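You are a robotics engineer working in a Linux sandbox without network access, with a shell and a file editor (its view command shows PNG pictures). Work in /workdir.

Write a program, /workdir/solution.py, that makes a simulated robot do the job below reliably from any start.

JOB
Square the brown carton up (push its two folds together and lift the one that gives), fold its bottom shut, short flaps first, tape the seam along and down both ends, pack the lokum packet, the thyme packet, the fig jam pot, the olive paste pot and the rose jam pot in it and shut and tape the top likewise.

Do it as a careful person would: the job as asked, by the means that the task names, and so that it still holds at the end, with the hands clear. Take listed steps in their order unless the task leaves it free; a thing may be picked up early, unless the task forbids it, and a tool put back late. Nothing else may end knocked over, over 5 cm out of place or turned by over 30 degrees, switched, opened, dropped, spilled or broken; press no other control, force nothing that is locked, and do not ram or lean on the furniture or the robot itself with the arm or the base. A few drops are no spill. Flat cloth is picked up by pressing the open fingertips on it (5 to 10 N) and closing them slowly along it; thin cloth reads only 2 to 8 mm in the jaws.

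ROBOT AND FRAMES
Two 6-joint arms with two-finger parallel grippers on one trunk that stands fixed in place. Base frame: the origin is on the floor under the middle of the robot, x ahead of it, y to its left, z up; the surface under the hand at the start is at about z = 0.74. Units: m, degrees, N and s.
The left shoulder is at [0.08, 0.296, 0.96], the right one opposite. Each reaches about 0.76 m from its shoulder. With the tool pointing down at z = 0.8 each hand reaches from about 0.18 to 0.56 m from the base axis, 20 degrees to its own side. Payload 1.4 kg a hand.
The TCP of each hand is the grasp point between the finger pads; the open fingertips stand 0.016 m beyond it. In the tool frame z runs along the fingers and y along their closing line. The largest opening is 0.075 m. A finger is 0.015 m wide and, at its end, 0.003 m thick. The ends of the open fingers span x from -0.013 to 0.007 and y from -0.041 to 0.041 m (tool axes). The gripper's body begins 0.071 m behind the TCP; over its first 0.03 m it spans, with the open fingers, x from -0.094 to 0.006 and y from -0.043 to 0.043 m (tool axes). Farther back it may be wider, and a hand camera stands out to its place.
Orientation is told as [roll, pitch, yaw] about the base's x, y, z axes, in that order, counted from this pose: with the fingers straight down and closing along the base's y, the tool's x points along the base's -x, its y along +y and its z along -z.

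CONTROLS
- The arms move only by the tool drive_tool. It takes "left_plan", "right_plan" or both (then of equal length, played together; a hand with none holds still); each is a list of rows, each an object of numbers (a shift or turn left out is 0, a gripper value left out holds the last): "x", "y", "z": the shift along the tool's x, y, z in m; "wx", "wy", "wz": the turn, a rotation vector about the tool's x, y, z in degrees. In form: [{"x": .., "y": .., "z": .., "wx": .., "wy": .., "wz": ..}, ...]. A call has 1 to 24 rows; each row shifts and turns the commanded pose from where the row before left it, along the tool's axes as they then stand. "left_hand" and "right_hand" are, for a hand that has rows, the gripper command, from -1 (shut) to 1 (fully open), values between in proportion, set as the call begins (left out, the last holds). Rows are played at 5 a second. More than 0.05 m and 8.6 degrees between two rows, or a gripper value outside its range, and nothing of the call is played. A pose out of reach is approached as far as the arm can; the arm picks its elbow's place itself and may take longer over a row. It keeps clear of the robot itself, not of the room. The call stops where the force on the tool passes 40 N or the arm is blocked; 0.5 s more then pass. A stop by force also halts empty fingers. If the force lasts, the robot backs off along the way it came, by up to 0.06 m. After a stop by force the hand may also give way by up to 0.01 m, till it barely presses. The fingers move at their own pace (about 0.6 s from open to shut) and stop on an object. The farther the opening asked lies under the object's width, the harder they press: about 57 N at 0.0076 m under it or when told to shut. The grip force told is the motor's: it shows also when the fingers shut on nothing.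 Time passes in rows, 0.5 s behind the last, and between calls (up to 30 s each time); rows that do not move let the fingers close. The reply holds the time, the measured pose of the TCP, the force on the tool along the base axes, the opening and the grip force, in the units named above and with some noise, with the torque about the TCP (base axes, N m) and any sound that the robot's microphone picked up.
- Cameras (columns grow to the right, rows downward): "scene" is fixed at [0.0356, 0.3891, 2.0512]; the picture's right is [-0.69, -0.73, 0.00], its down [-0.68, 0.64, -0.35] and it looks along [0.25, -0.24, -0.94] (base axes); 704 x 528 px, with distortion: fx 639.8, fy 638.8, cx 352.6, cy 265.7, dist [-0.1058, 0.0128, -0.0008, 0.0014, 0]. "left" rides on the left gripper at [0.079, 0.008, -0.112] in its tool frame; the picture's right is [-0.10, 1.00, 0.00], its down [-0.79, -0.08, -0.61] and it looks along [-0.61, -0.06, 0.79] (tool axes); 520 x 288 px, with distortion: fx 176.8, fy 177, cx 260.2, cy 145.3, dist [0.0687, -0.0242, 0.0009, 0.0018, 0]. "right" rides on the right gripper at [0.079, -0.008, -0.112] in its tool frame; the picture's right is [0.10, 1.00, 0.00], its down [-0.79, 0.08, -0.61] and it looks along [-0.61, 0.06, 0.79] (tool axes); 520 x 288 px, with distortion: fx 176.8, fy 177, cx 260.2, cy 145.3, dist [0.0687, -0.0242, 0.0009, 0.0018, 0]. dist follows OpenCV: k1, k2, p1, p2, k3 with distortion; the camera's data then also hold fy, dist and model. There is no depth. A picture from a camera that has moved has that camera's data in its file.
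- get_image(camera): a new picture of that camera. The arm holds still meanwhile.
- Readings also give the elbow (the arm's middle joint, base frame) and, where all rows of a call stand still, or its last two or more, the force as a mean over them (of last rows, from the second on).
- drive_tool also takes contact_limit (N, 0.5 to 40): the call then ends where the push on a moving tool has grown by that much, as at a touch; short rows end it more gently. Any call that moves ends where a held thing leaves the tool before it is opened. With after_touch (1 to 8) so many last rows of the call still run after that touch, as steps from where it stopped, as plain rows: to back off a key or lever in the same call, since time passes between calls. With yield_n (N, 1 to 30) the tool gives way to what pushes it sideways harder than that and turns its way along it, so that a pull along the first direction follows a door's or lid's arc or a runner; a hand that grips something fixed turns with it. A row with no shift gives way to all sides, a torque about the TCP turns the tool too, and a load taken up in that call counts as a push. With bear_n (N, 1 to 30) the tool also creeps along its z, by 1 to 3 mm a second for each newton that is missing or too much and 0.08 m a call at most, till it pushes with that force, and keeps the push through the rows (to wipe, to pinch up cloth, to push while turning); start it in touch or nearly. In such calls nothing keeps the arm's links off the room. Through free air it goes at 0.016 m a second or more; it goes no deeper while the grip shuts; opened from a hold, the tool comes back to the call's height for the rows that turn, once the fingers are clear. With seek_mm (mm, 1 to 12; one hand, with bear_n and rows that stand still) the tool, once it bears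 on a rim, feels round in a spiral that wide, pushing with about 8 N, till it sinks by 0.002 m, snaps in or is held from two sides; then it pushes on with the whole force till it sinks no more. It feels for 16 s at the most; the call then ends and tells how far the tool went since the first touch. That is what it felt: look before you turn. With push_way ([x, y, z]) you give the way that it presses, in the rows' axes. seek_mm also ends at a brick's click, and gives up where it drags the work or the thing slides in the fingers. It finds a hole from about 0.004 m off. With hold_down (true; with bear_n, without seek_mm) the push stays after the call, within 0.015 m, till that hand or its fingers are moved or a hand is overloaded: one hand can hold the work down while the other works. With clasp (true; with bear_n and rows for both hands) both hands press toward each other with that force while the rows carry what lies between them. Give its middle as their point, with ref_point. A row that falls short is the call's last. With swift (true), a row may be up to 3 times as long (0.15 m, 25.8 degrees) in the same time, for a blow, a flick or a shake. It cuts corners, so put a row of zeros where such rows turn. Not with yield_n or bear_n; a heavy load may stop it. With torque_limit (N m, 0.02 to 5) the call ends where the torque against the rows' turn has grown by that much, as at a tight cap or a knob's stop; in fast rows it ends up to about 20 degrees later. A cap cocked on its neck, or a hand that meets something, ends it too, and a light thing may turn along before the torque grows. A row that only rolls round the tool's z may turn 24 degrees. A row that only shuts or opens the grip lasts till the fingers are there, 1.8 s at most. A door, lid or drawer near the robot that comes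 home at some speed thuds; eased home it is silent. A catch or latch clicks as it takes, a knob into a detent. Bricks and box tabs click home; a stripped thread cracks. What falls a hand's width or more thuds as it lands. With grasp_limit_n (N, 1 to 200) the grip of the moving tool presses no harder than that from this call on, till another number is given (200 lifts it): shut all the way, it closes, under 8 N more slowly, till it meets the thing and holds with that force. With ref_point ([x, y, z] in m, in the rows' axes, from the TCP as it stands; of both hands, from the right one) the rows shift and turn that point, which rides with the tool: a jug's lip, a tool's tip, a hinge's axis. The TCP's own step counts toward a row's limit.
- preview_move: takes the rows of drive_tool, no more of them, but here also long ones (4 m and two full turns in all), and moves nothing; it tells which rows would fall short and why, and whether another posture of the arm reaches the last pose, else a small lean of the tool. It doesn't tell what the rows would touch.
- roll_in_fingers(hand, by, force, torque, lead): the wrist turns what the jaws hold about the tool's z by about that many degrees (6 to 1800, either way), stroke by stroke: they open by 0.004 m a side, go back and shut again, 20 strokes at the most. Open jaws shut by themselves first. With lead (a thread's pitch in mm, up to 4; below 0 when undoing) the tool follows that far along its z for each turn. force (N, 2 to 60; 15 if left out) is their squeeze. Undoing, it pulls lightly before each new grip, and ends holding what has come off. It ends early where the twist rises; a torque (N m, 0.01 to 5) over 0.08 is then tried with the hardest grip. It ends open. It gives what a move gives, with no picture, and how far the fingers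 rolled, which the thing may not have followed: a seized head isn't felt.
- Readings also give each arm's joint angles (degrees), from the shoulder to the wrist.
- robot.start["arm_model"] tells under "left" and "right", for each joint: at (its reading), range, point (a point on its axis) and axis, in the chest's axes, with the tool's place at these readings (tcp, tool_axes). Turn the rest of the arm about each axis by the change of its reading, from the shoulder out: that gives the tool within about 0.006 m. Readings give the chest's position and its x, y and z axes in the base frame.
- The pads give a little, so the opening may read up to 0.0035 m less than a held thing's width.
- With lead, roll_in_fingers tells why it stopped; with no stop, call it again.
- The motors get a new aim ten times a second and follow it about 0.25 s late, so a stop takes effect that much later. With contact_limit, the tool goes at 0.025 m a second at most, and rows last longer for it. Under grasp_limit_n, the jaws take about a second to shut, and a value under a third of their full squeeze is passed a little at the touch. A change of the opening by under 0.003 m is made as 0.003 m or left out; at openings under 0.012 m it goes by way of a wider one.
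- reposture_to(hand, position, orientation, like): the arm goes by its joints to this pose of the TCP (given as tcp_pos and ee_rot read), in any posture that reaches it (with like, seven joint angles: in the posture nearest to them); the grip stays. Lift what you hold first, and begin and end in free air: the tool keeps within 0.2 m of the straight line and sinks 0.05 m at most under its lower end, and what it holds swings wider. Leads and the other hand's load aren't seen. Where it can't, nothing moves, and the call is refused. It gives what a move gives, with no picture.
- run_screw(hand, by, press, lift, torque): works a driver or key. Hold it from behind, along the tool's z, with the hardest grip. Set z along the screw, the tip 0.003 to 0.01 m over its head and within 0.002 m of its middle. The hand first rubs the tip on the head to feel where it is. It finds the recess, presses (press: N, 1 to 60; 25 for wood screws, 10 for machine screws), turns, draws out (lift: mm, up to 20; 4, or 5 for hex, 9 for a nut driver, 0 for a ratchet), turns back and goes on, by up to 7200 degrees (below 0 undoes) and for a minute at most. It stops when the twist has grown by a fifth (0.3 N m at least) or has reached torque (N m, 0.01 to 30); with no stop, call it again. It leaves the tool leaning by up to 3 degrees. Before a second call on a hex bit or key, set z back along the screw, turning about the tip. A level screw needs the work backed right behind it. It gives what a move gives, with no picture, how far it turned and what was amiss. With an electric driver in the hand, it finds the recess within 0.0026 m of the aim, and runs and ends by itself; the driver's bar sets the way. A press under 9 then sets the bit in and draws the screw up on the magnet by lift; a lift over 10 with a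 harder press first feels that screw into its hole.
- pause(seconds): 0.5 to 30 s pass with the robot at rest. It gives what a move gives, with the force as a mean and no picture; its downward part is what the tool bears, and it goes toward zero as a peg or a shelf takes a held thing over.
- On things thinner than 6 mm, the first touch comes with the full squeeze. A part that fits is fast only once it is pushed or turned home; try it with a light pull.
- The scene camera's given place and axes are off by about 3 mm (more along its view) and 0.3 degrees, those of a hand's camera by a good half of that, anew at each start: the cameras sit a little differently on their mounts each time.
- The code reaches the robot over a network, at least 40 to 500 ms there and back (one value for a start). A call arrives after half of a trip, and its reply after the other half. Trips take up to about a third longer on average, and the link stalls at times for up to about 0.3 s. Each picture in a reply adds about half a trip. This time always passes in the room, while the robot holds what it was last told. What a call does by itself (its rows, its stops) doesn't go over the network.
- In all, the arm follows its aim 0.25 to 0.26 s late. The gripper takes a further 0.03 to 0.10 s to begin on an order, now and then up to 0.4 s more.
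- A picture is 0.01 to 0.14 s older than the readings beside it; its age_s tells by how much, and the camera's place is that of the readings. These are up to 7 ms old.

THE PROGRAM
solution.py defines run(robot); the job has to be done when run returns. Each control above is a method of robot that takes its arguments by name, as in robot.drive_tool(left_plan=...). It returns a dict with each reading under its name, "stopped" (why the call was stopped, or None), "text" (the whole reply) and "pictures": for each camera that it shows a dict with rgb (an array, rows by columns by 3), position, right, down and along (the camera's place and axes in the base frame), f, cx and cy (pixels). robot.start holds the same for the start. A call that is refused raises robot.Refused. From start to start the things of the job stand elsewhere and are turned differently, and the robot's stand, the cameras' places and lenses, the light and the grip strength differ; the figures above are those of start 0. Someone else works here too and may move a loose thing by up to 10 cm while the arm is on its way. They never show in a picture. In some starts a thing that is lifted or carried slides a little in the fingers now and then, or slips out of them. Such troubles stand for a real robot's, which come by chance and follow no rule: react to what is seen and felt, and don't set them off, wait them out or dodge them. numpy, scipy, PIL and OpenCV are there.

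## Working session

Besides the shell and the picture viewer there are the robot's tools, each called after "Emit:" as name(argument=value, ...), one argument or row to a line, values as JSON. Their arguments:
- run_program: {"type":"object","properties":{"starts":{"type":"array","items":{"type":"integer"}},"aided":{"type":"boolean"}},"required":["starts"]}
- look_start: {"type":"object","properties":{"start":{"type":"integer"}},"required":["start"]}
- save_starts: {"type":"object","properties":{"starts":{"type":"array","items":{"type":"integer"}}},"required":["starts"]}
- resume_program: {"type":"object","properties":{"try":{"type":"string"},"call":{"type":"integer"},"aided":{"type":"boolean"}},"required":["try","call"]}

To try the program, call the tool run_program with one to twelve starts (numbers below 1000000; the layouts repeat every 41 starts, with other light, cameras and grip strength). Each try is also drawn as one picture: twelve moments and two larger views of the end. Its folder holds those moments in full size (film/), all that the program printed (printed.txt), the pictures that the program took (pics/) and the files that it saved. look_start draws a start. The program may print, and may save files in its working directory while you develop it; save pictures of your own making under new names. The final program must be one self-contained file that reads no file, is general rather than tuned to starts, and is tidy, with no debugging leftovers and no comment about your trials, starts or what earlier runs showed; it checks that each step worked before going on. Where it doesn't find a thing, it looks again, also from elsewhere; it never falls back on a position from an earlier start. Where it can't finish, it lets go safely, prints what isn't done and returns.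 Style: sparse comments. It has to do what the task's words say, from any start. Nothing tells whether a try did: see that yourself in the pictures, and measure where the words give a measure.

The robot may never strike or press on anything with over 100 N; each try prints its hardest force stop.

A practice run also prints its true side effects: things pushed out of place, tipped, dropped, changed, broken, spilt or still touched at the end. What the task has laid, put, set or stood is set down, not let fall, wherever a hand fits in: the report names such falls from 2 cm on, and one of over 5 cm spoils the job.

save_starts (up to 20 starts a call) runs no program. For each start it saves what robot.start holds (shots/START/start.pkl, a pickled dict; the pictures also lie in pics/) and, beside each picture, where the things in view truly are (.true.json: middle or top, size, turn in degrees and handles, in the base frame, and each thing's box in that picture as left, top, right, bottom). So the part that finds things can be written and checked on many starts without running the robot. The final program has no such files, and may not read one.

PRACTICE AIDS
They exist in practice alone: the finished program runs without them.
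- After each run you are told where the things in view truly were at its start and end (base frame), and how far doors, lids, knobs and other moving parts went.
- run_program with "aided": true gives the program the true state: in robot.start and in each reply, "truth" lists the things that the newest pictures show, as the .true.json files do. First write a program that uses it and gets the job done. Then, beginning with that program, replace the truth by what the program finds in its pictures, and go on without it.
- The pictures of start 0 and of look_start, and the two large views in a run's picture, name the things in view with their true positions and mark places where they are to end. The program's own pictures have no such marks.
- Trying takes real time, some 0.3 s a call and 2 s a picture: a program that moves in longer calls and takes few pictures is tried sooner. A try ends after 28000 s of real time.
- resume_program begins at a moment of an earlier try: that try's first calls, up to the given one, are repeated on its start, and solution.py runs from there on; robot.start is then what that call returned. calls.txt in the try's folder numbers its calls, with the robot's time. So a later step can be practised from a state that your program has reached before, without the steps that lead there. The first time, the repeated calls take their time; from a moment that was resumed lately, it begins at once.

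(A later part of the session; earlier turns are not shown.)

```bash
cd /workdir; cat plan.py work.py
```

```text
from carton import *

# ---------------------------------------------------------------- keeping clear

TRUNK = [(Pose((0.04, 0, 0.875)), V(0.12, 0.42, 0.018)), (Pose((-0.04, 0, 1.2)), V(0.04, 0.04, 0.35))]
TOP = (Pose((0.7, 0, TABLE - 0.5)), V(0.56, 1, 0.5))
FINGER = np.array([[-0.003, 0.002, 0.009, 0.008], [-0.008, 0.004, -0.008, 0.014], [-0.014, 0.007, -0.028, 0.02],
                   [-0.008, 0.014, -0.058, 0.018], [-0.04, 0.013, -0.052, 0.02], [-0.072, 0.013, -0.064, 0.02]])
PALM = np.array([[-0.015, 0.025, -0.085, 0.022], [-0.015, -0.025, -0.085, 0.022], [-0.072, 0.025, -0.085, 0.022],
                 [-0.072, -0.025, -0.085, 0.022], [-0.044, 0, -0.115, 0.036], [-0.044, 0, -0.1664, 0.04],
                 [0.085, 0, -0.118, 0.022], [0.035, 0, -0.115, 0.018]])
LINKS = np.array([[1 - t, t, 0, 0] for t in (0.33, 0.67, 1)] + [[0, 1 - t, t, 0] for t in (0.2, 0.4, 0.6, 0.8, 1)]
                 + [[0, 0, 0.5, 0.5]])
FINGERTIPS = [0, 1, 6, 7]


def hand_balls(width):
    finger = FINGER + V(0, width / 2, 0, 0)
    return np.vstack([finger, finger * V(1, -1, 1, 1), PALM])


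def placed(pose, balls):
    return np.column_stack([pose @ balls[:, :3], balls[:, 3]])


def arm_balls(arm, q, balls):
    pose, points, spins = chain(arm.hand, q)
    links = np.column_stack([LINKS @ points[1:5], np.full(len(LINKS), 0.043)])
    motor = np.append(points[4] + 0.055 * SIDE[arm.hand] * spins[4], 0.036)
    return placed(arm.base, np.vstack([placed(pose, balls), links, motor]))


def box_balls(pose, half, size=0.035):
    counts = np.ceil(half / size).astype(int)
    grid = np.meshgrid(*[((np.arange(n) + 0.5) / n * 2 - 1) * h for n, h in zip(counts, half)])
    centres = pose @ np.column_stack([part.ravel() for part in grid])
    return np.column_stack([centres, np.full(len(centres), 0.85 * np.linalg.norm(half / counts))])


class Space:
    def __init__(self, boxes, balls=None):
        self.p = np.array([pose.p for pose, _ in boxes])
        self.R = np.array([pose.R for pose, _ in boxes])
        self.half = np.array([half for _, half in boxes])
        self.balls = balls

    def clearance(self, balls):
        """For each ball, its distance to the nearest thing."""
        over = np.abs(np.einsum('nbi,bij->nbj', balls[:, None, :3] - self.p, self.R)) - self.half
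        gap = (np.linalg.norm(np.maximum(over, 0), axis=2) + np.minimum(over.max(2), 0)).min(1)
        if self.balls is not None:
            apart = np.linalg.norm(balls[:, None, :3] - self.balls[:, :3], axis=2) - self.balls[:, 3]
            gap = np.minimum(gap, apart.min(1))
        return gap - balls[:, 3]


def find_way(arm, start, goal, space, balls, margin=0.02):
    """Joint angles to pass through between two postures."""
    weight = V(1, 1, 0.8, 0.5, 0.5, 0.3)
    ends = [space.clearance(arm_balls(arm, q, balls)) for q in (start, goal)]

    def span(a, b):
        return np.linalg.norm((a - b) * weight)

    def clear(q):
        need = margin
        for end, gap in zip((start, goal), ends):
            need = np.minimum(need, gap - 0.003 + 0.001 * span(q, end))
        return (space.clearance(arm_balls(arm, q, balls)) >= need).all()

    def free(a, b):
        steps = np.linspace(a, b, int(span(a, b) / 2.5) + 2)
        return all(clear(q) for q in np.vstack([steps[2::4], steps[::4], steps[1::2]]))

    if free(start, goal):
        return [goal]
    rng = np.random.default_rng(0)
    low, high = LOW + 6 + V(0, 0, 34, 0, 0, 0), HIGH - 6
    trees = [[[start]], [[goal]]]
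    for attempt in range(1500):
        mine, other = trees[attempt % 2], trees[1 - attempt % 2]
        aim = np.clip(start + rng.random() * (goal - start) + rng.normal(0, 10 + attempt / 30, 6) / weight, low, high)
        base = min(mine, key=lambda way: span(way[-1], aim))
        q = base[-1] + (aim - base[-1]) * min(1, 25 / span(base[-1], aim))
        if not clear(q) or not free(base[-1], q):
            continue
        mine.append(base + [q])
        meet = min(other, key=lambda way: span(way[-1], q))
        if free(q, meet[-1]):
            way = mine[-1] + meet[::-1]
            way = way[::-1] if attempt % 2 else way
            short = []
            while len(way) > 1:
                way = way[next(k for k in range(len(way) - 1, 0, -1) if k == 1 or free(way[0], way[k])):]
                short.append(way[0])
            return short
    raise Trouble(f'the {arm.hand} arm finds no free way')
from room import *

# ---------------------------------------------------------------- moving about and looking round

NOTHING = np.zeros((0, 4))


def pose_of(aim):
    return aim.pose if isinstance(aim, Aim) else aim


def lookouts(hand, mount):
    """Postures to look from, with their cameras' places and axes."""
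    rng, found = np.random.default_rng(1), []
    while len(found) < 2500:
        R = leaning(rng.uniform(-180, 180), rng.uniform(0, 75)) @ rz(rng.uniform(-180, 180))
        pose = Pose(rng.uniform((0.2, -0.2, 0.8), (0.62, 0.65, 1.1)) * V(1, SIDE[hand], 1), R)
        q, room = solve(hand, pose)
        if room > 12 and q[2] > 45:
            found.append((q, (pose @ mount).p, (pose @ mount).R))
    return [np.array(column) for column in zip(*found)]


def in_sight(places, frames, points):
    """The share of the points that each hand camera shows past its own fingers."""
    x, y, z = np.einsum('cpi,cij->jcp', points - places[:, None], frames)
    return ((z > 0.08) & (abs(x) < 1.25 * z) & (y > -0.72 * z) & (y < np.where(abs(x) < 0.55 * z, -0.1, 0.65) * z)).mean(1)


class Worker:
    def __init__(self, robot):
        self.robot, self.rig = robot, Rig(robot)
        self.arms, self.left, self.right = self.rig.arms, self.rig.left, self.rig.right
        self.eyes = Eyes(self.rig)
        self.lookouts = {hand: lookouts(hand, self.eyes.mounts[hand]) for hand in SIDE}
        self.held = {hand: NOTHING for hand in SIDE}
        self.things = {'table': [TOP], 'unknown': [(Pose((0.6, 0, TABLE)), V(0.46, 0.9, 0.07)), (Pose((0.83, -0.15, TABLE)), V(0.3, 0.5, 0.3))]}
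        self.places, self.carton = {}, None

    def move(self, hand, *aims, **options):
        return self.rig.move(**{hand: list(aims)}, **options)

    def space(self, hand=None, skip=(), more=()):
        """What the hand has to keep clear of; without a hand, the room alone."""
        boxes = [*TRUNK, *more] + [box for name, boxes in self.things.items() if name not in skip for box in boxes]
        boxes += [(on_table(*place), BULK[name]) for name, place in self.places.items() if name not in skip]
        if self.carton and 'carton' not in skip:
            boxes += self.carton.plates()
        others = [self.balls(other, self.arms[other].aim.pose) for other in SIDE if hand not in (other, None)]
        return Space(boxes, *others)

    def balls(self, hand, pose, width=None):
        arm = self.arms[hand]
        return arm_balls(arm, arm.solve(pose), np.vstack([hand_balls(arm.width if width is None else width), self.held[hand]]))

    def margin(self, hand, aims, width, space):
        """The least of the degrees to the joints' limits and the millimetres to the room, fingertips aside."""
        arm, poses = self.arms[hand], [pose_of(aim) for aim in aims]
        room = min(arm.room(pose) for pose in poses)
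        if room < 0:
            return room - 100
        return min(room, min(1000 * np.delete(space.clearance(self.balls(hand, pose, width)), FINGERTIPS).min() + 4 for pose in poses))

    def choose(self, hand, options, aims, width=0, space=None, cost=lambda option: 0, ample=14):
        """The option whose aims the arm reaches best."""
        space, best = space or self.space(skip=['carton']), (-np.inf, None, None)
        for option in sorted(options, key=cost):
            if ample - cost(option) <= best[0]:
                break
            margin = self.margin(hand, aims(option), width, space)
            best = max(best, (min(margin, ample) - cost(option), margin, option), key=lambda entry: entry[0])
        if best[1] < 0:
            raise Trouble(f'the {hand} hand cannot get there')
        return best[2]

    def travel(self, hand, goal, width=None, skip=(), margin=0.02):
        arm = self.arms[hand]
        balls = np.vstack([hand_balls(max(arm.width, width or 0)), self.held[hand]])
        grip = {} if width is None else {hand: width}
        for _ in range(2):
            way = find_way(arm, arm.solve(arm.aim.pose), arm.solve(pose_of(goal)), self.space(hand, skip), balls, margin)
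            if self.move(hand, *map(arm.forward, way), joints=True, speed=0.22, spin=40, grip=grip):
                return
        raise Trouble(f'the {hand} arm is stopped on its way')

    def approach(self, hand, options, aims, width, look, **how):
        """Goes to the first aim of the best option and looks; anew if the thing has been moved meanwhile."""
        for _ in range(4):
            option = self.choose(hand, options, aims, width, **how)
            start = pose_of(aims(option)[0])
            self.travel(hand, start, width)
            look()
            if start.gap(pose_of(aims(option)[0]))[0] < 0.02:
                return option
        raise Trouble('the thing does not stay in its place')

    def reach(self, hand, pose, within=0.0015, speed=0.06):
        """Gets the fingertips to a pose in free air exactly."""
        self.move(hand, pose, speed=speed, wait=1)
        for _ in range(3):
            if np.linalg.norm(self.arms[hand].tip - pose @ TIP) > within:
                self.rig.settle(hand)

    def follow(self, hand, aims, bias=0, speed=0.04):
        """Goes through the aims and takes out the error across each one's force. Gives the bias that this took."""
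        for aim in aims:
            self.move(hand, Aim(aim.pose + bias, aim.force, aim.at), speed=speed, spin=25)
            way = aim.force / (np.linalg.norm(aim.force) + 1e-9)
            miss = aim.pose @ aim.at - self.arms[hand].pose @ aim.at
            bias = np.clip(bias + 0.6 * (miss - way * (way @ miss)), -0.015, 0.015)
        return bias

    def sweep(self, pushes, angles, force, most):
        """Takes each hand through its aims push(angle, force), adding the force that it lacks to keep up."""
        extra = {hand: 0 for hand in pushes}
        for angle in angles:
            aims = {hand: push(angle, force(angle)) for hand, push in pushes.items()}
            total = {hand: aim.force + extra[hand] for hand, aim in aims.items()}
            self.rig.move(**{hand: Aim(aims[hand].pose, f * min(1, most / (np.linalg.norm(f) + 1e-9))) for hand, f in total.items()}, speed=0.07)
            extra = {hand: self.arms[hand].aim.force + 0.8 * self.arms[hand].lack() - aim.force for hand, aim in aims.items()}

    @lru_cache(1)
    def slide_way(self, start, goal, half, skip):
        """Places to slide a thing through, clear of the others."""
        space = self.space(skip=('table', 'carton', *skip))
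        outline = box_balls(Pose((0, 0, 0.01)), V(*half[:2], 0.001), 0.012)
        start, goal = V(*start), V(*goal[:2], start[2] + wrap(goal[2] - start[2]))
        ways = []
        for dx, dy, share in product((0, -0.03, 0.03, -0.06, 0.06), (0, -0.03, 0.03, -0.06, 0.06), (0.5, 0.15, 0.85)):
            middle = start + (goal - start) * V(0.5, 0.5, share) + V(dx, dy, 0)
            way = np.vstack([np.linspace(start, middle, 4), np.linspace(middle, goal, 4)[1:]])
            gaps = [space.clearance(placed(on_table(*place), outline)).min() for place in way]
            ways.append((np.minimum(gaps, 0.01).sum() - 0.05 * np.hypot(dx, dy) - 0.002 * abs(share - 0.5), way))
        return max(ways, key=lambda entry: entry[0])[1]

    def watch(self, hand, points, distance=0.33, berth=0.06, unlike=None):
        """Takes the hand to where its camera shows the points and the arm doesn't hide them from above."""
        arm, space = self.arms[hand], self.space(hand)
        joints, places, frames = self.lookouts[hand]
        ways = points.mean(0) - places
        score = (in_sight(places, frames, points) - 3 * abs(np.linalg.norm(ways, axis=1) - distance) + 0.4 * np.minimum(-ways[:, 2] / distance, 0.7)
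                 - 0.002 * np.abs(joints - arm.joints).max(1) + 1.5 * np.minimum(SIDE[hand] * -ways[:, 1], 0.1))
        if unlike is not None:
            score += 3 * np.minimum(np.linalg.norm(places - unlike, axis=1), 0.2)
        rays = points - self.eyes.scene.p
        rays /= np.linalg.norm(rays, axis=1, keepdims=True)
        best = (-np.inf, None)
        for k in np.argsort(-score):
            if score[k] < best[0]:
                break
            balls = arm_balls(arm, joints[k], hand_balls(0))
            if space.clearance(balls).min() > berth:
                hidden = np.linalg.norm(np.cross((balls[:, :3] - self.eyes.scene.p)[:, None], rays), axis=2) < balls[:, 3:] + 0.01
                best = max(best, (score[k] - hidden.any(0).mean(), k))
        self.travel(hand, arm.forward(joints[best[1]]), 0)

    def views(self, *cameras):
        return [self.eyes.view(camera) for camera in cameras or ('scene', 'left', 'right')]

    def park(self, hand):
        self.travel(hand, Pose((0.24, 0.55 * SIDE[hand], 1.0), leaning(55 * SIDE[hand], 15)), 0 if not len(self.held[hand]) else None, margin=0.03)

    def tour(self, hand, marks, count=12):
        """Views of the marks from postures as unlike as can be."""
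        arm, space = self.arms[hand], self.space(hand)
        joints, places, frames = self.lookouts[hand]
        share = [in_sight(places, frames, points) for points in marks]
        good = np.argsort(np.maximum(np.linalg.norm(places - marks[0].mean(0), axis=1), 0.55) - np.minimum(share[0], 0.5), kind='stable')[:400]
        good = [k for k in good if space.clearance(arm_balls(arm, joints[k], hand_balls(0))).min() > 0.05]
        chosen, apart = [], np.full(len(good), 200.0)
        for _ in range(count):
            chosen.append(good[np.argmax(apart * (1 + share[0][good] + share[1][good]))])
            apart = np.minimum(apart, np.linalg.norm((joints[good] - joints[chosen[-1]]) * V(1, 1, 1, 1, 1, 0.6), axis=1))
        views = []
        while chosen:
            chosen.sort(key=lambda k: -np.abs(joints[k] - arm.joints).max())
            self.travel(hand, arm.forward(joints[chosen.pop()]), 0, margin=0.035)
            views += self.views(hand)
        self.park(hand)
        return views

    def survey(self):
        """Finds the arms' errors. Gives the views that this took."""
        for hand in SIDE:
            self.park(hand)
        views = self.views()
        self.eyes.learn_wood(views)
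        leaflet = find_leaflet(views[:1], find_front(views[:1]))
        if leaflet is not None:
            self.things['unknown'][1:] = leaflet_boxes(leaflet)
        board = on_table(*(V(0.66, -0.15, 0) if leaflet is None else leaflet))
        marks = [board @ np.array([[x, y, 1.8 * x] for x in (0.02, 0.11) for y in (-0.15, 0, 0.15)]),
                 board @ np.array([[x, y, 0] for x in (-0.3, -0.12) for y in (-0.15, 0.15)])]
        for hand in SIDE:
            views += self.tour(hand, marks)
        self.eyes.learn_wood(views)
        matches = match_features(views)
        self.eyes.calibrate(views, matches, (0.1, 0.07, 0.05, 0.03, 0.02, 0.015, 0.01, 0.007))
        self.eyes.calibrate(views, matches, (0.012, 0.009, 0.006, 0.005, 0.004, 0.004), find_flat(views))
        for arm in self.arms.values():
            arm.rebase()
        return views

    def seek(self, what, hand, finder, middle, views=None):
        """What the finder makes of the views; where that is nothing, of wider ones from other places."""
        views = views or self.views('scene', hand)
        for radius in (0.1, 0.14, 0.18, None):
            found = finder(views)
            if found is not None:
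                return found
            if radius is None or len(self.held[hand]):
                raise Trouble(f'the {what} is not to be seen')
            self.watch(hand, ring(V(*middle[:2], TABLE), radius, 0.03), 0.25 + radius, unlike=self.eyes.place(hand, self.arms[hand].joints).p)
            views = self.views('scene', hand)

    def locate(self, name, hand, views=None, middle=None, radius=0.14):
        middle = self.places[name] if middle is None else middle
        self.places[name] = self.seek(name, hand, lambda views: find_thing(views, name, near(middle, radius)), middle, views)

    def see(self, *cameras, loose=()):
        """Finds the carton anew. The angles named as loose may be far from what was expected."""
        self.carton = fit_carton(self.views(*cameras), self.carton, loose)
```

```bash
cd /workdir; cat steps.py
```

```text
from table import *

# ---------------------------------------------------------------- the job

def finger_at(point, R, width):
    """The pose that has the end of the lower finger at the point."""
    return tip_at(point, R, V(-0.001, -np.sign(R[2, 1]) * (width / 2 + 0.002), 0.016))


def flap_push(hinge, tool, angle, force=0, gap=0, radius=0.058, along=0, way=1):
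    """The fingertips on a flap, to fold it in (way 1) or out (way -1). One that leans out is first pushed level."""
    face = hinge @ Pose(ry(angle) @ V(0, 0, FLAP), ry(max(angle, 0) if way > 0 else angle))
    return Aim(tip_at(face @ V(-CARD / 2 - way * (0.0065 + gap), along, radius - FLAP), tool), way * force * face.R[:, 0])


def flap_grip(carton, along, lean, flip, angle=None):
    """The tool pinching the front flap."""
    flap = carton.hinge('front') @ Pose(R=ry(carton.flaps['front'] if angle is None else angle))
    return flap @ tip_at(V(-CARD / 2, along, FLAP - 0.025), rx(lean) @ rz(90 * flip) @ DOWN)


def gun_at(frame, y, z, lean, tilt=0):
    """The gun with its roller over the seam, its handle leaning the way it goes."""
    R = ry(tilt) @ -np.column_stack([V(0, sind(lean), cosd(lean)), V(0, cosd(lean), -sind(lean)), X])
    return frame @ Pose(V(0, y, z) - R @ ROLLER, R)


SIDE_GRIPS = {'left': (0.05, -45, -1), 'right': (-0.05, 40, 1)}
SHORT = {'left': 'near', 'right': 'far'}
# Across and along the carton, and the hand's lean.
SLOTS = {'thyme packet': (0.029, 0.054, 3), 'lokum packet': (-0.029, 0.051, 3), 'fig jam pot': (0, -0.02, 15),
         'rose jam pot': (0.03, -0.064, 30), 'olive paste pot': (-0.03, -0.064, 30)}


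class Job(Tidier):
    def pin(self):
        """Pins the edge of the flat carton's lower layer, which stands out a little. False if the finger missed it."""
        def at(x, z):
            return finger_at(self.carton.frame @ V(x, 0.055, z), self.carton.frame.R @ axes(V(sind(32), 0, -cosd(32)), x=Y), 0.002)

        def height():
            return (self.left.pose @ at(0, 0).inv() @ (self.carton.frame @ V(0, 0.055, 0)))[2] - TABLE

        self.approach('left', [0], lambda _: [at(-0.135, 0.045)], 0, self.see)
        self.reach('left', at(-0.14, 0.015))
        self.move('left', at(-0.138, 0), Aim(at(-0.138, 0), -10 * Z), speed=0.03, wait=1)
        pressed = height()
        self.move('left', Aim(at(-0.138, 0), -Z), wait=1)
        table = height()
        self.reach('left', at(-0.138, table + 0.006), 0.001, 0.03)
        self.move('left', at(-0.115, table + 0.006), speed=0.03, wait=1)
        self.move('left', Aim(at(-0.115, table + 0.003), 2 * self.carton.frame.R[:, 0] - 10 * Z), speed=0.03, wait=1)
        self.note('pin', pressed, table, height() - pressed)
        return 0.0015 < height() - pressed < 0.0058

    def open_flat(self):
        """Lifts the far fold while the lower layer is pinned, and bends the walls well past square."""
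        def under(y, z):
            return finger_at(frame @ V(-0.105, y, z), frame.R @ axes(Y - Z, x=-X), 0.075)

        def lift(angle, force):
            normal = V(0, sind(angle), cosd(angle))
            return Aim(under(*(V(0, -0.03, 0.0035) + 0.123 * V(0, -cosd(angle), sind(angle)) - 0.005 * normal)[1:]), force * frame.R @ normal)

        frame = self.carton.frame
        self.travel('right', under(-0.2, 0.06), 0.075)
        if pinned := self.pin():
            frame = self.carton.frame
            self.move('right', under(-0.2, 0.06), under(-0.195, 0.014), speed=0.08)
            self.move('right', Aim(under(-0.19, 0), -Z), Aim(under(-0.158, 0), frame.R[:, 1] - 0.5 * Z), speed=0.03, wait=1)
            self.move('right', *[lift(angle, 2) for angle in (8, 17, 30)], speed=0.03)
            self.move('right', *[lift(angle, 2.5) for angle in range(45, 121, 15)], speed=0.06, wait=8)
            self.move('right', lift(100, 1), lift(80, 1), lift(60, 0), lift(40, 0), lift(40, 0).pose + frame.R @ V(-0.02, -0.05, 0.05), speed=0.07)
            self.carton = self.carton.but(angle=55, keep='front')
        pose = self.left.aim.pose
        self.move('left', pose, pose + frame.R @ V(-0.02, 0, 0.015), pose + frame.R @ V(-0.05, 0.04, 0.1), speed=0.1)
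        self.see(loose=['angle'] if pinned else [])

    def stand_up(self):
        """Hooks the upper flap of the lying carton, pinches it and stands the carton up by it."""
        def at(frame, point, pitch, width=0):
            R = ry(pitch) @ axes(V(cosd(3), sind(3), 0), y=-Z)
            return frame @ tip_at(point + 0.026 * ry(pitch)[:, 0], R, V(-0.003, width / 2, 0.016))

        def hook(raised, width=0, shift=(0, 0, 0)):
            edge = self.carton.hinge('back') @ V(-CARD / 2, 0, FLAP)
            point = tall * X + ry(raised) @ V(-tall, 0, edge[2] - TABLE)
            return at(on_table(*edge[:2], self.carton.place[2]), point + shift, 25, width)

        tall = WALL + 2 * FLAP
        goal = on_table(self.fold_spot[0] + 0.03, self.fold_spot[1], 0)
        self.approach('right', [0], lambda _: [hook(0, 0.05, (-0.05, 0, -0.008))], 0.05, self.see)
        self.reach('right', hook(0, 0.05, (-0.05, 0, -0.008)))
        self.move('right', hook(0, 0.05, (0, 0, -0.008)), speed=0.06)
        self.move('right', hook(3, 0.022), hook(12, 0.022), speed=0.07, grip={'right': 0.022})
        self.move('right', hook(20), speed=0.07, grip={'right': 0}, wait=1, grasp_limit_n=200)
        if self.right.width < 0.001:
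            return False
        start, end = hook(20), at(goal, tall * Z, 84)
        self.move('right', *[start.toward(end, t) + (0.008 + 0.03 * sind(180 * t) + 0.012 * (t < 1)) * Z for t in (0.25, 0.5, 0.75, 1)], wait=1)
        self.move('right', Aim(end, -1.5 * Z), speed=0.04, wait=1)
        upright = Carton('open', [*place_of(goal), self.carton.angle, 0, 0, 0, 0])
        self.carton = upright.but(upright.place + (goal.p - upright.hinge('back').p) * V(1, 1, 0))
        self.see()
        return self.right.width > 0.001

    def square_up(self):
        self.drag(self.flat_spot, 0.008, list(product((0, -0.04, 0.04), (0, -0.05, 0.05))), (0.122, 0.172))
        for _ in range(4):
            if self.carton.angle < 40:
                self.open_flat()
        if self.carton.angle < 40:
            raise Trouble('the flat carton does not open')
        self.park('left')
        if not self.stand_up():
            raise Trouble('the carton does not stand up')

    def take_flap(self, hand, grips, goal=None):
        """Pinches the front flap, in a way that reaches the goal too."""
        def aims(grip):
            poses = [flap_grip(self.carton.but(place), *grip) for place in (self.carton.place, self.carton.place if goal is None else goal)]
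            return [back(poses[0], 0.025) + 0.03 * Z, *poses, back(poses[1], 0.025) + 0.03 * Z]

        for _ in range(3):
            grip = self.approach(hand, grips, aims, 0.04, self.see, cost=lambda grip: 0.1 * abs(grip[1]) + 100 * abs(grip[0]))
            self.move(hand, *aims(grip)[:2], speed=0.08)
            if self.rig.jaws(hand, 0, 40) > 0.001:
                self.move(hand, Aim(aims(grip)[1], -1.5 * Z))
                return grip
            self.leave_flap(hand)
        raise Trouble('the front flap is not to be taken')

    def leave_flap(self, hand):
        pose = self.arms[hand].aim.pose
        self.move(hand, pose)
        self.rig.jaws(hand, 0.035)
        self.move(hand, back(pose, 0.025) + 0.03 * Z, speed=0.1)

    def lead(self, hand, grip, goal, angle=None):
        """Slides the carton to a place by the flap that the hand holds."""
        way = [self.carton.but(place) for place in np.linspace(self.carton.place, goal, 4)]
        self.follow(hand, [Aim(flap_grip(carton, *grip, angle), -1.5 * Z) for carton in way[1:] + way[-1:]], speed=0.09)
        self.carton = way[-1]

    def shift(self, goal):
        grip = self.take_flap('right', list(product((-0.04, 0, 0.04), range(-40, 41, 10), (1, -1))), goal)
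        self.lead('right', grip, goal)
        self.leave_flap('right')

    def fold_short(self, hand):
        """Pushes a short flap in with both open fingers, which squares the walls too, and creases it."""
        def push(angle, force=0, gap=0):
            hinge = square.hinge(wall)
            lean, spin = np.interp(angle, (0, 120, 150), ((45, 34, 27), (32, 25, 24))[hand == 'right']), (3, 8)[hand == 'right']
            tool = turn(SIDE[hand] * spin * hinge.R @ ry(angle)[:, 0]) @ hinge.R @ leaning(0, lean)
            return flap_push(hinge, tool, angle, force, gap, along=-SIDE[hand] * np.interp(angle, (30, 75), (0.012, 0.003)))

        wall = SHORT[hand]
        for _ in range(3):
            square, start = self.carton.but(angle=90, keep='front'), max(0, self.carton.flaps[wall] - 10)
            gap = 0.025 + 0.1 * max(0, cosd(self.carton.angle) / sind(self.carton.angle)) * (hand == 'right')
            self.travel(hand, push(start, 0, gap), 0.075)
            self.move(hand, push(start, 0, gap - 0.02), push(start, 2), *[push(angle, 4.5) for angle in range(15, 121, 15) if angle > start], speed=0.06)
            self.move(hand, push(132, 5), push(140, 5.5), speed=0.06, wait=1)
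            self.note('crease', wall)
            self.robot.pause(seconds=15)
            self.move(hand, *map(push, (120, 100, 80)), push(50, 0, 0.02), push(50, 0, 0.02).pose + 0.03 * SIDE[hand] * square.frame.R[:, 1] + 0.04 * Z, speed=0.1)
            self.carton = square.but(**{wall: 88})
            self.see(loose=['angle', wall])
            if self.carton.flaps[wall] > 78:
                return
        raise Trouble(f'the {wall} short flap does not stay folded')

    def long_push(self, wall, angle, force=0, gap=0, along=None):
        tool = self.carton.frame.R @ (leaning(10, 37) if wall == 'front' else leaning(-110, 50))
        along = -np.interp(angle, (40, 80), (0, 0.02)) if along is None else along
        return flap_push(self.carton.hinge(wall), tool, angle, force, gap, 0.06, along)

    def fold_longs(self):
        """Pushes both long flaps in against each other."""
        pushes = {'left': partial(self.long_push, 'back'), 'right': partial(self.long_push, 'front')}
        for hand, push in pushes.items():
            self.approach(hand, [0], lambda _: [push(-10, 0, 0.025)], 0, lambda: self.see('scene', hand))
        self.rig.move(**{hand: [push(-10, 0, 0.025), push(-10)] for hand, push in pushes.items()}, speed=0.06)
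        self.sweep(pushes, (-4, 4, 12, 20, 30, 40, 52, 64, 76, 88), lambda angle: np.interp(angle, (-5, 20), (0, 8)), 16)
        self.robot.pause(seconds=6)
        self.rig.move(**{hand: [push(75), push(50), push(35), push(30, 0, 0.03)] for hand, push in pushes.items()}, speed=0.08)
        self.carton = self.carton.but(front=52, back=52)
        self.see(loose=['front', 'back'])

    def fold_bottom(self):
        grip = self.take_flap('left', [SIDE_GRIPS['left']])
        for angle in (-22, -8):
            self.move('left', Aim(flap_grip(self.carton, *grip, angle), -2 * Z), wait=1)
        self.leave_flap('right')
        self.move('right', self.right.aim.pose + V(-0.02, -0.15, 0))
        self.carton = self.carton.but(front=-8)
        self.see()
        self.lead('left', grip, self.carton.place + self.fold_spot - self.carton.but(angle=90, keep='front').place)
        self.see()
        self.fold_short('right')
        grip = self.take_flap('right', [SIDE_GRIPS['right']])
        self.leave_flap('left')
        self.fold_short('left')
        self.lead('right', grip, self.tape_spot)
        self.leave_flap('right')
        self.fold_longs()
        if min(self.carton.flaps.values()) < 38:
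            raise Trouble('the long flaps do not fold')

    def take_gun(self):
        """Turns the lying gun so that the hand can take it the way that it tapes, and lifts it."""
        def aims(_):
            pose = lying_gun(self.places['tape gun']) @ TAPING_GRIP
            return [pose + 0.07 * Z, pose]

        def handy(place):
            poses = [lying_gun(place) @ grip + z * Z for grip in (TAPING_GRIP, gun_grip(-0.08, 25, -1)) for z in (0, 0.07)]
            return min(map(self.right.room, poses)) > 12

        for _ in range(3):
            if min(map(self.right.room, aims(0))) < 5:
                goal = next(filter(handy, self.spots('tape gun', range(-30, 91, 10), ())), None)
                if goal is None:
                    raise Trouble('there is no room to turn the tape gun')
                self.slide_gun(goal)
            self.travel('right', aims(0)[0], 0.06)
            self.locate('tape gun', 'right')
            if min(map(self.right.room, aims(0))) < 5 or aims(0)[0].gap(self.right.aim.pose)[0] > 0.02:
                continue
            self.reach('right', aims(0)[0])
            self.reach('right', aims(0)[1], speed=0.08)
            if 0.018 < self.rig.jaws('right', 0, 200) < 0.027:
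                self.right.load, self.held['right'] = (4.5, TAPING_GRIP.inv() @ V(0.02, -0.005, 0)), placed(TAPING_GRIP.inv(), GUN_BALLS)
                self.move('right', aims(0)[1] + 0.1 * Z, speed=0.08)
                self.gun_rest = self.places.pop('tape gun')
                return
            self.rig.jaws('right', 0.06)
            self.move('right', aims(0)[0])
        raise Trouble('the tape gun is not to be taken')

    def lay_gun(self):
        pose = lying_gun(self.gun_rest) @ TAPING_GRIP
        self.travel('right', pose + 0.08 * Z)
        self.move('right', pose + 0.012 * Z, speed=0.1)
        self.move('right', pose, speed=0.03)
        self.right.load, self.held['right'], self.places['tape gun'] = None, NOTHING, self.gun_rest
        self.move('right', pose - 0.002 * Z, speed=0.03)
        self.rig.jaws('right', 0.06)
        self.move('right', pose + 0.07 * Z)

    def hold_flaps(self):
        """Presses both long flaps down with the open left hand."""
        def press(angle, force):
            point = V(0, 0.05, self.carton.rim + CARD + 0.031 * cosd(angle) / sind(angle))
            return Aim(self.carton.frame @ tip_at(point, leaning(-90, 35)), -force * Z)

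        self.approach('left', [0], lambda _: [press(45, 0).pose + 0.03 * Z], 0.075, lambda: self.see('scene', 'left'))
        self.move('left', press(45, 0), press(55, 2), press(70, 8), press(88, 14), speed=0.06, wait=1)
        self.carton = self.carton.but(front=89, back=89, near=90, far=90)
        self.see('scene', 'left')

    def run_tape(self):
        """Up the far wall, along the seam and down the near wall, where the blade cuts."""
        def roll(y, z, lean, ahead=0, down=0, tilt=0):
            return Aim(gun_at(frame, y, z, lean, tilt) @ TAPING_GRIP, frame.R @ V(0, ahead, -down), TAPING_GRIP.inv() @ ROLLER)

        def roller():
            return frame.inv() @ self.right.pose @ TAPING_GRIP.inv() @ ROLLER

        def hold(force, up=0, out=0):
            return Aim(frame @ tip_at(V(out, -0.025, top + up), leaning(-135, 45)), -force * Z)

        frame, top = self.carton.frame, self.carton.rim + CARD
        z = top + 0.038
        self.travel('right', roll(-0.085, z + 0.01, -5))
        self.move('right', roll(-0.085, z, -5), speed=0.05)
        self.note('gun over')
        lag = roller()[2] - z
        while z > top - 0.02 and roller()[2] - z < lag + 0.0045:
            z -= 0.006
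            self.move('right', roll(-0.085, z, -5), speed=0.05)
            lag = min(lag, roller()[2] - z)
        level = roller()[2]
        self.move('right', roll(-0.085, level + 0.012, -5), roll(-0.14, level + 0.012, -5), roll(-0.14, level - 0.07, -8), speed=0.08)
        self.move('right', roll(-0.118, level - 0.07, -8), roll(-0.118, level - 0.07, -8, 5), speed=0.04, wait=1)
        wall = roller()[1]
        self.note('gun wall', level - top, wall)
        self.follow('right', [roll(wall, level - depth, -6, 5) for depth in (0.06, 0.042, 0.03, 0.025)])
        wall = roller()[1]
        self.move('right', roll(wall, level - 0.025, -6), roll(wall - 0.004, level - 0.02, -5), roll(wall - 0.002, level + 0.004, -5),
                  roll(wall + 0.021, level + 0.004, -5), speed=0.04)
        bias = self.follow('right', [roll(wall + 0.021, level, -5, 0, 0.01), roll(wall + 0.021, level, -5, 0, 5.5),
                                     roll(wall + 0.04, level, 5, 0, 6), roll(wall + 0.06, level + 0.002, 15, 0, 6)])
        self.note('gun top')
        pose = self.left.aim.pose
        self.move('left', pose, pose + frame.R @ V(0, 0.01, 0.03))
        self.move('left', pose + frame.R @ V(0.1, 0.05, 0.06), frame @ tip_at(V(0.11, -0.02, top + 0.04), leaning(-115, 40)), grip={'left': 0})
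        for y, lean in ((-0.02, 28), (0.02, 42), (0.055, 55), (0.08, 62)):
            bias = self.follow('right', [roll(y, roller()[2], lean, 0, 6)], bias, 0.05)
        self.move('left', hold(0, 0.03, 0.02), hold(0, 0.008))
        self.move('left', hold(0), hold(20), speed=0.05)
        self.note('gun end')
        level = roller()[2]
        for y in np.arange(0.084, 0.14, 0.008):
            bias = self.follow('right', [roll(y, level, 65, 0, 4.8)], bias)
            if roller()[2] < level - 0.012:
                break
        y = max(roller()[1], 0.112)
        bias = self.follow('right', [roll(y + 0.003, level - 0.026, 66, tilt=3), roll(y - 0.003, level - 0.026, 66, -5.5, tilt=3)], bias)
        y = roller()[1]
        bias = self.follow('right', [roll(y, level - depth, 65, -6, tilt=depth * 120) for depth in (0.035, 0.05, 0.066)], bias)
        self.note('gun down')
        self.follow('right', [roll(roller()[1], level - 0.066, lean, -4, tilt=8) for lean in (48, 33)], bias)
        y = roller()[1]
        self.move('right', roll(y, level - 0.066, 33, tilt=8), roll(y + 0.025, level - 0.055, 40, tilt=8), roll(y + 0.03, level + 0.02, 45), speed=0.08)
        self.move('left', hold(0), hold(0, 0.05, 0.03))

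    def tape(self):
        self.take_gun()
        self.hold_flaps()
        self.run_tape()
        self.park('left')
        self.lay_gun()
        self.see(loose=['front', 'back'])
        if min(self.carton.flaps.values()) < 75:
            raise Trouble('the tape does not hold')

    def turn_over(self):
        """Lifts the carton between two fingertips under its centre of weight, so that it swings over."""
        def pivot(hand, option, y, z, gap=0, force=0):
            side, point = SIDE[hand], V(0.004, 0, 0.016)
            pose = tip_at(V(side * (WIDE / 2 + CARD + gap), y, z), leaning(90 + 90 * side + option[0], option[1]), point)
            return Aim(self.carton.frame @ pose, -side * force * self.carton.frame.R[:, 0], point)

        def both(*way, **options):
            self.rig.move(**{hand: [pivot(hand, chosen[hand], *at) for at in way] for hand in SIDE}, **options)

        chosen, options = {}, list(product(range(-50, 51, 10), range(50, 80, 5)))
        for hand in SIDE:
            inside = (self.carton.frame @ Pose((0, 0, 0.13)), V(WIDE / 2 - 0.002, LONG / 2 + 0.04, 0.14))
            space = self.space(skip=['carton'], more=[inside])
            chosen[hand] = self.approach(hand, options, lambda option: [pivot(hand, option, 0.012, *at) for at in ((0.082, 0.025), (0.082,), (0.16,))],
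                                         0, lambda: self.see('scene', hand), space=space, cost=lambda option: 0.1 * abs(option[0]), ample=10)
        both((0.012, 0.082, 0.025), (0.012, 0.082, 0.002), (0.012, 0.082, 0, 5), speed=0.05, wait=1)
        both((-0.008, 0.112, 0, 5), (-0.018, 0.16, 0, 5), speed=0.06, wait=10)
        self.note('hanging')
        both((-0.018, 0.125, 0, 5), (-0.012, 0.088, 0, 5), speed=0.05)
        both((-0.012, 0.088), (-0.012, 0.094, 0.025), speed=0.05)
        self.carton = Carton('sealed', [*self.carton.place, 90, 0, 0, 0, 0])
        self.see()

    def splay(self):
        """Bends the short flaps outward, to make room for the hand."""
        def push(hand, angle, force=0, gap=0):
            azimuth, leans = ((-90, (8, 0)), (-30, (12, 25)))[hand == 'right']
            tool = self.carton.frame.R @ leaning(azimuth, np.interp(-angle, (0, 70), leans))
            return flap_push(self.carton.hinge(SHORT[hand]), tool, angle, force, gap, 0.056, way=-1)

        for hand in SIDE:
            self.approach(hand, [0], lambda _: [push(hand, 0, 0, 0.012).pose + 0.04 * Z], 0, lambda: self.see('scene', hand))
        self.rig.move(**{hand: [push(hand, 0, 0, 0.012).pose + 0.04 * Z, push(hand, 0, 0, 0.012), push(hand, 0)] for hand in SIDE}, speed=0.07)
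        self.sweep({hand: partial(push, hand) for hand in SIDE}, range(-10, -71, -15), lambda angle: np.interp(-angle, (0, 20, 70), (0, 3, 4)), 7)
        self.robot.pause(seconds=6)
        self.rig.move(**{hand: [push(hand, -55), push(hand, -25), push(hand, -25).pose + 0.04 * Z] for hand in SIDE}, speed=0.1)
        self.carton = self.carton.but(near=-39, far=-39)
        self.see(loose=['near', 'far'])

    def pack_good(self, name):
        _, half, is_round = GOODS[name]
        across, along, lean = SLOTS[name]
        along -= 0.018 * (not is_round)

        def pick(option):
            pose = good_grip(name, self.places[name], *option)
            return [back(pose, 0.06), pose, pose + 0.06 * Z]

        def put(x, y, z, lean):
            return self.carton.frame @ tip_at(V(x, y, z + 2 * half[2] - 0.011), ry(-400 * x) @ leaning(-90, lean), HOLD)

        width = 2 * half[1] + 0.024
        option = self.approach('left', good_grips(name, self.places[name]), pick, width, lambda: self.locate(name, 'left'),
                               space=self.space('left', (name, 'tray')), cost=lambda option: 0.3 * abs(option[1] - lean))
        self.reach('left', pick(option)[0])
        self.move('left', pick(option)[1], speed=0.07, wait=1)
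        self.rig.jaws('left', 0, 12)
        self.move('left', pick(option)[2])
        if self.left.width < 2 * half[1] - 0.008:
            return False
        del self.places[name]
        self.held['left'] = np.array([[*HOLD + 0.012 * Z, 0.035]])
        self.travel('left', put(0, -0.03, 0.195, 25))
        self.see('scene', 'left')
        way = [put(0, -0.03, 0.195, 25), put(0, np.clip(along, -0.04, 0), 0.12, max(lean, 15)), put(0.8 * across, along, 0.062, lean)]
        self.move('left', *way, speed=0.08)
        self.reach('left', way[-1], 0.003)
        self.move('left', put(across, along, 0.02, lean), Aim(put(across, along, 0.013, lean), -Z), speed=0.05, wait=1)
        self.note('put', name)
        self.rig.jaws('left', self.left.width + 0.012)
        self.held['left'] = NOTHING
        self.move('left', *way[::-1], speed=0.12)
        self.note('left', name)
        return True

    def pack(self):
        self.park('left')
        self.shift(self.pack_spot)
        self.splay()
        self.park('right')
        for name in SLOTS:
            if not any(self.pack_good(name) for _ in range(3)):
                raise Trouble(f'the {name} is not to be taken')

    def fold_top_shorts(self):
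        def push(hand, angle, force=0, gap=0):
            lean = np.interp(angle, (-20, 40, 100, 145), (0, 38, 38, 30))
            tool = leaning(-90, lean) if hand == 'left' else ry(-12) @ rx(lean) @ leaning(55, 0)
            return flap_push(self.carton.hinge(SHORT[hand]), self.carton.frame.R @ tool, angle if hand == 'left' else min(angle, 122), force, gap, 0.053)

        start = min(self.carton.flaps['near'], self.carton.flaps['far'])
        for hand in SIDE:
            self.approach(hand, [0], lambda _: [push(hand, start, 0, 0.018)], 0, lambda: self.see('scene', hand))
        self.rig.move(**{hand: [push(hand, start, 0, 0.018), push(hand, start)] for hand in SIDE}, speed=0.06)
        self.sweep({hand: partial(push, hand) for hand in SIDE}, [*np.arange(start + 12, 135, 18), 142, 150],
                   lambda angle: np.interp(angle - start, (0, 20, 130), (0, 3, 4.5)), 7)
        self.robot.pause(seconds=12)
        self.rig.move(**{hand: [*(push(hand, angle) for angle in (130, 110, 90)), push(hand, 60, 0, 0.01),
                                push(hand, 60, 0, 0.01).pose + 0.04 * Z + 0.02 * SIDE[hand] * self.carton.frame.R[:, 1]] for hand in SIDE}, speed=0.1)
        self.carton = self.carton.but(near=90, far=72)
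        self.see(loose=['near', 'far'])

    def fold_top_longs(self):
        """The right hand straddles the front flap and holds the far flap down till the back flap lies on it."""
        def straddle(angle=0, force=0, up=0):
            pose = self.carton.frame @ tip_at(V(-0.055 - 0.17 * up, -0.048, self.carton.rim - 0.002 + up), leaning(-90, 0))
            return Aim(pose, force * cosd(angle) * self.carton.frame.R[:, 0] - 2 * Z * (up == 0))

        def force(angle):
            return np.interp(angle, (0, 20, 90), (0, 5, 7))

        rear, front = partial(self.long_push, 'back', along=0.04), partial(self.long_push, 'front', along=0.005)
        angles = (6, 14, 24, 36, 50, 65, 78, 88)
        self.approach('left', [0], lambda _: [rear(0, 0, 0.025)], 0, lambda: self.see('scene', 'left'))
        self.approach('right', [0], lambda _: [straddle(up=0.09)], 0.04, lambda: self.see('scene', 'right'))
        self.move('right', straddle(up=0.09), straddle(up=0.04), straddle(), speed=0.06)
        self.move('left', rear(0, 0, 0.025), rear(0), speed=0.05)
        self.sweep({'left': rear, 'right': straddle}, angles, force, 11)
        self.move('left', rear(89, 16))
        self.move('right', straddle(), straddle(up=0.09), speed=0.1)
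        self.carton = self.carton.but(back=89, far=90, near=90)
        self.approach('right', [0], lambda _: [front(0, 0, 0.025)], 0, self.see)
        self.move('right', front(0, 0, 0.025), front(0), speed=0.05)
        self.sweep({'right': front}, angles, force, 12)
        self.robot.pause(seconds=6)
        self.rig.move(**{hand: [push(75), push(50), push(35), push(30, 0, 0.03)] for hand, push in (('left', rear), ('right', front))}, speed=0.08)
        self.carton = self.carton.but(front=52, back=52)
        self.see(loose=['front', 'back'])

    def fold_top(self):
        self.fold_top_shorts()
        self.park('left')
        self.shift(self.tape_spot)
        self.fold_top_longs()
        if min(self.carton.flaps.values()) < 38:
            raise Trouble('the long flaps do not fold')

    def put_back(self):
        self.slide_gun(self.homes['tape gun'])
        home = Space([(on_table(*self.homes['tray']), BULK['tray'])])
        for shift in np.arange(0, 0.3, 0.02):
            goal = self.carton.place - shift * Y
            if home.clearance(box_balls(on_table(*goal), V(WIDE / 2, LONG / 2, 0.001), 0.012)).min() > 0.015:
                break
        self.drag(goal, self.carton.rim + CARD, [(0, 0)], (WIDE / 2, LONG / 2))
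        self.park('right')
        self.slide_tray(self.homes['tray'])
        self.park('left')

    def note(self, *words):
        pass
```

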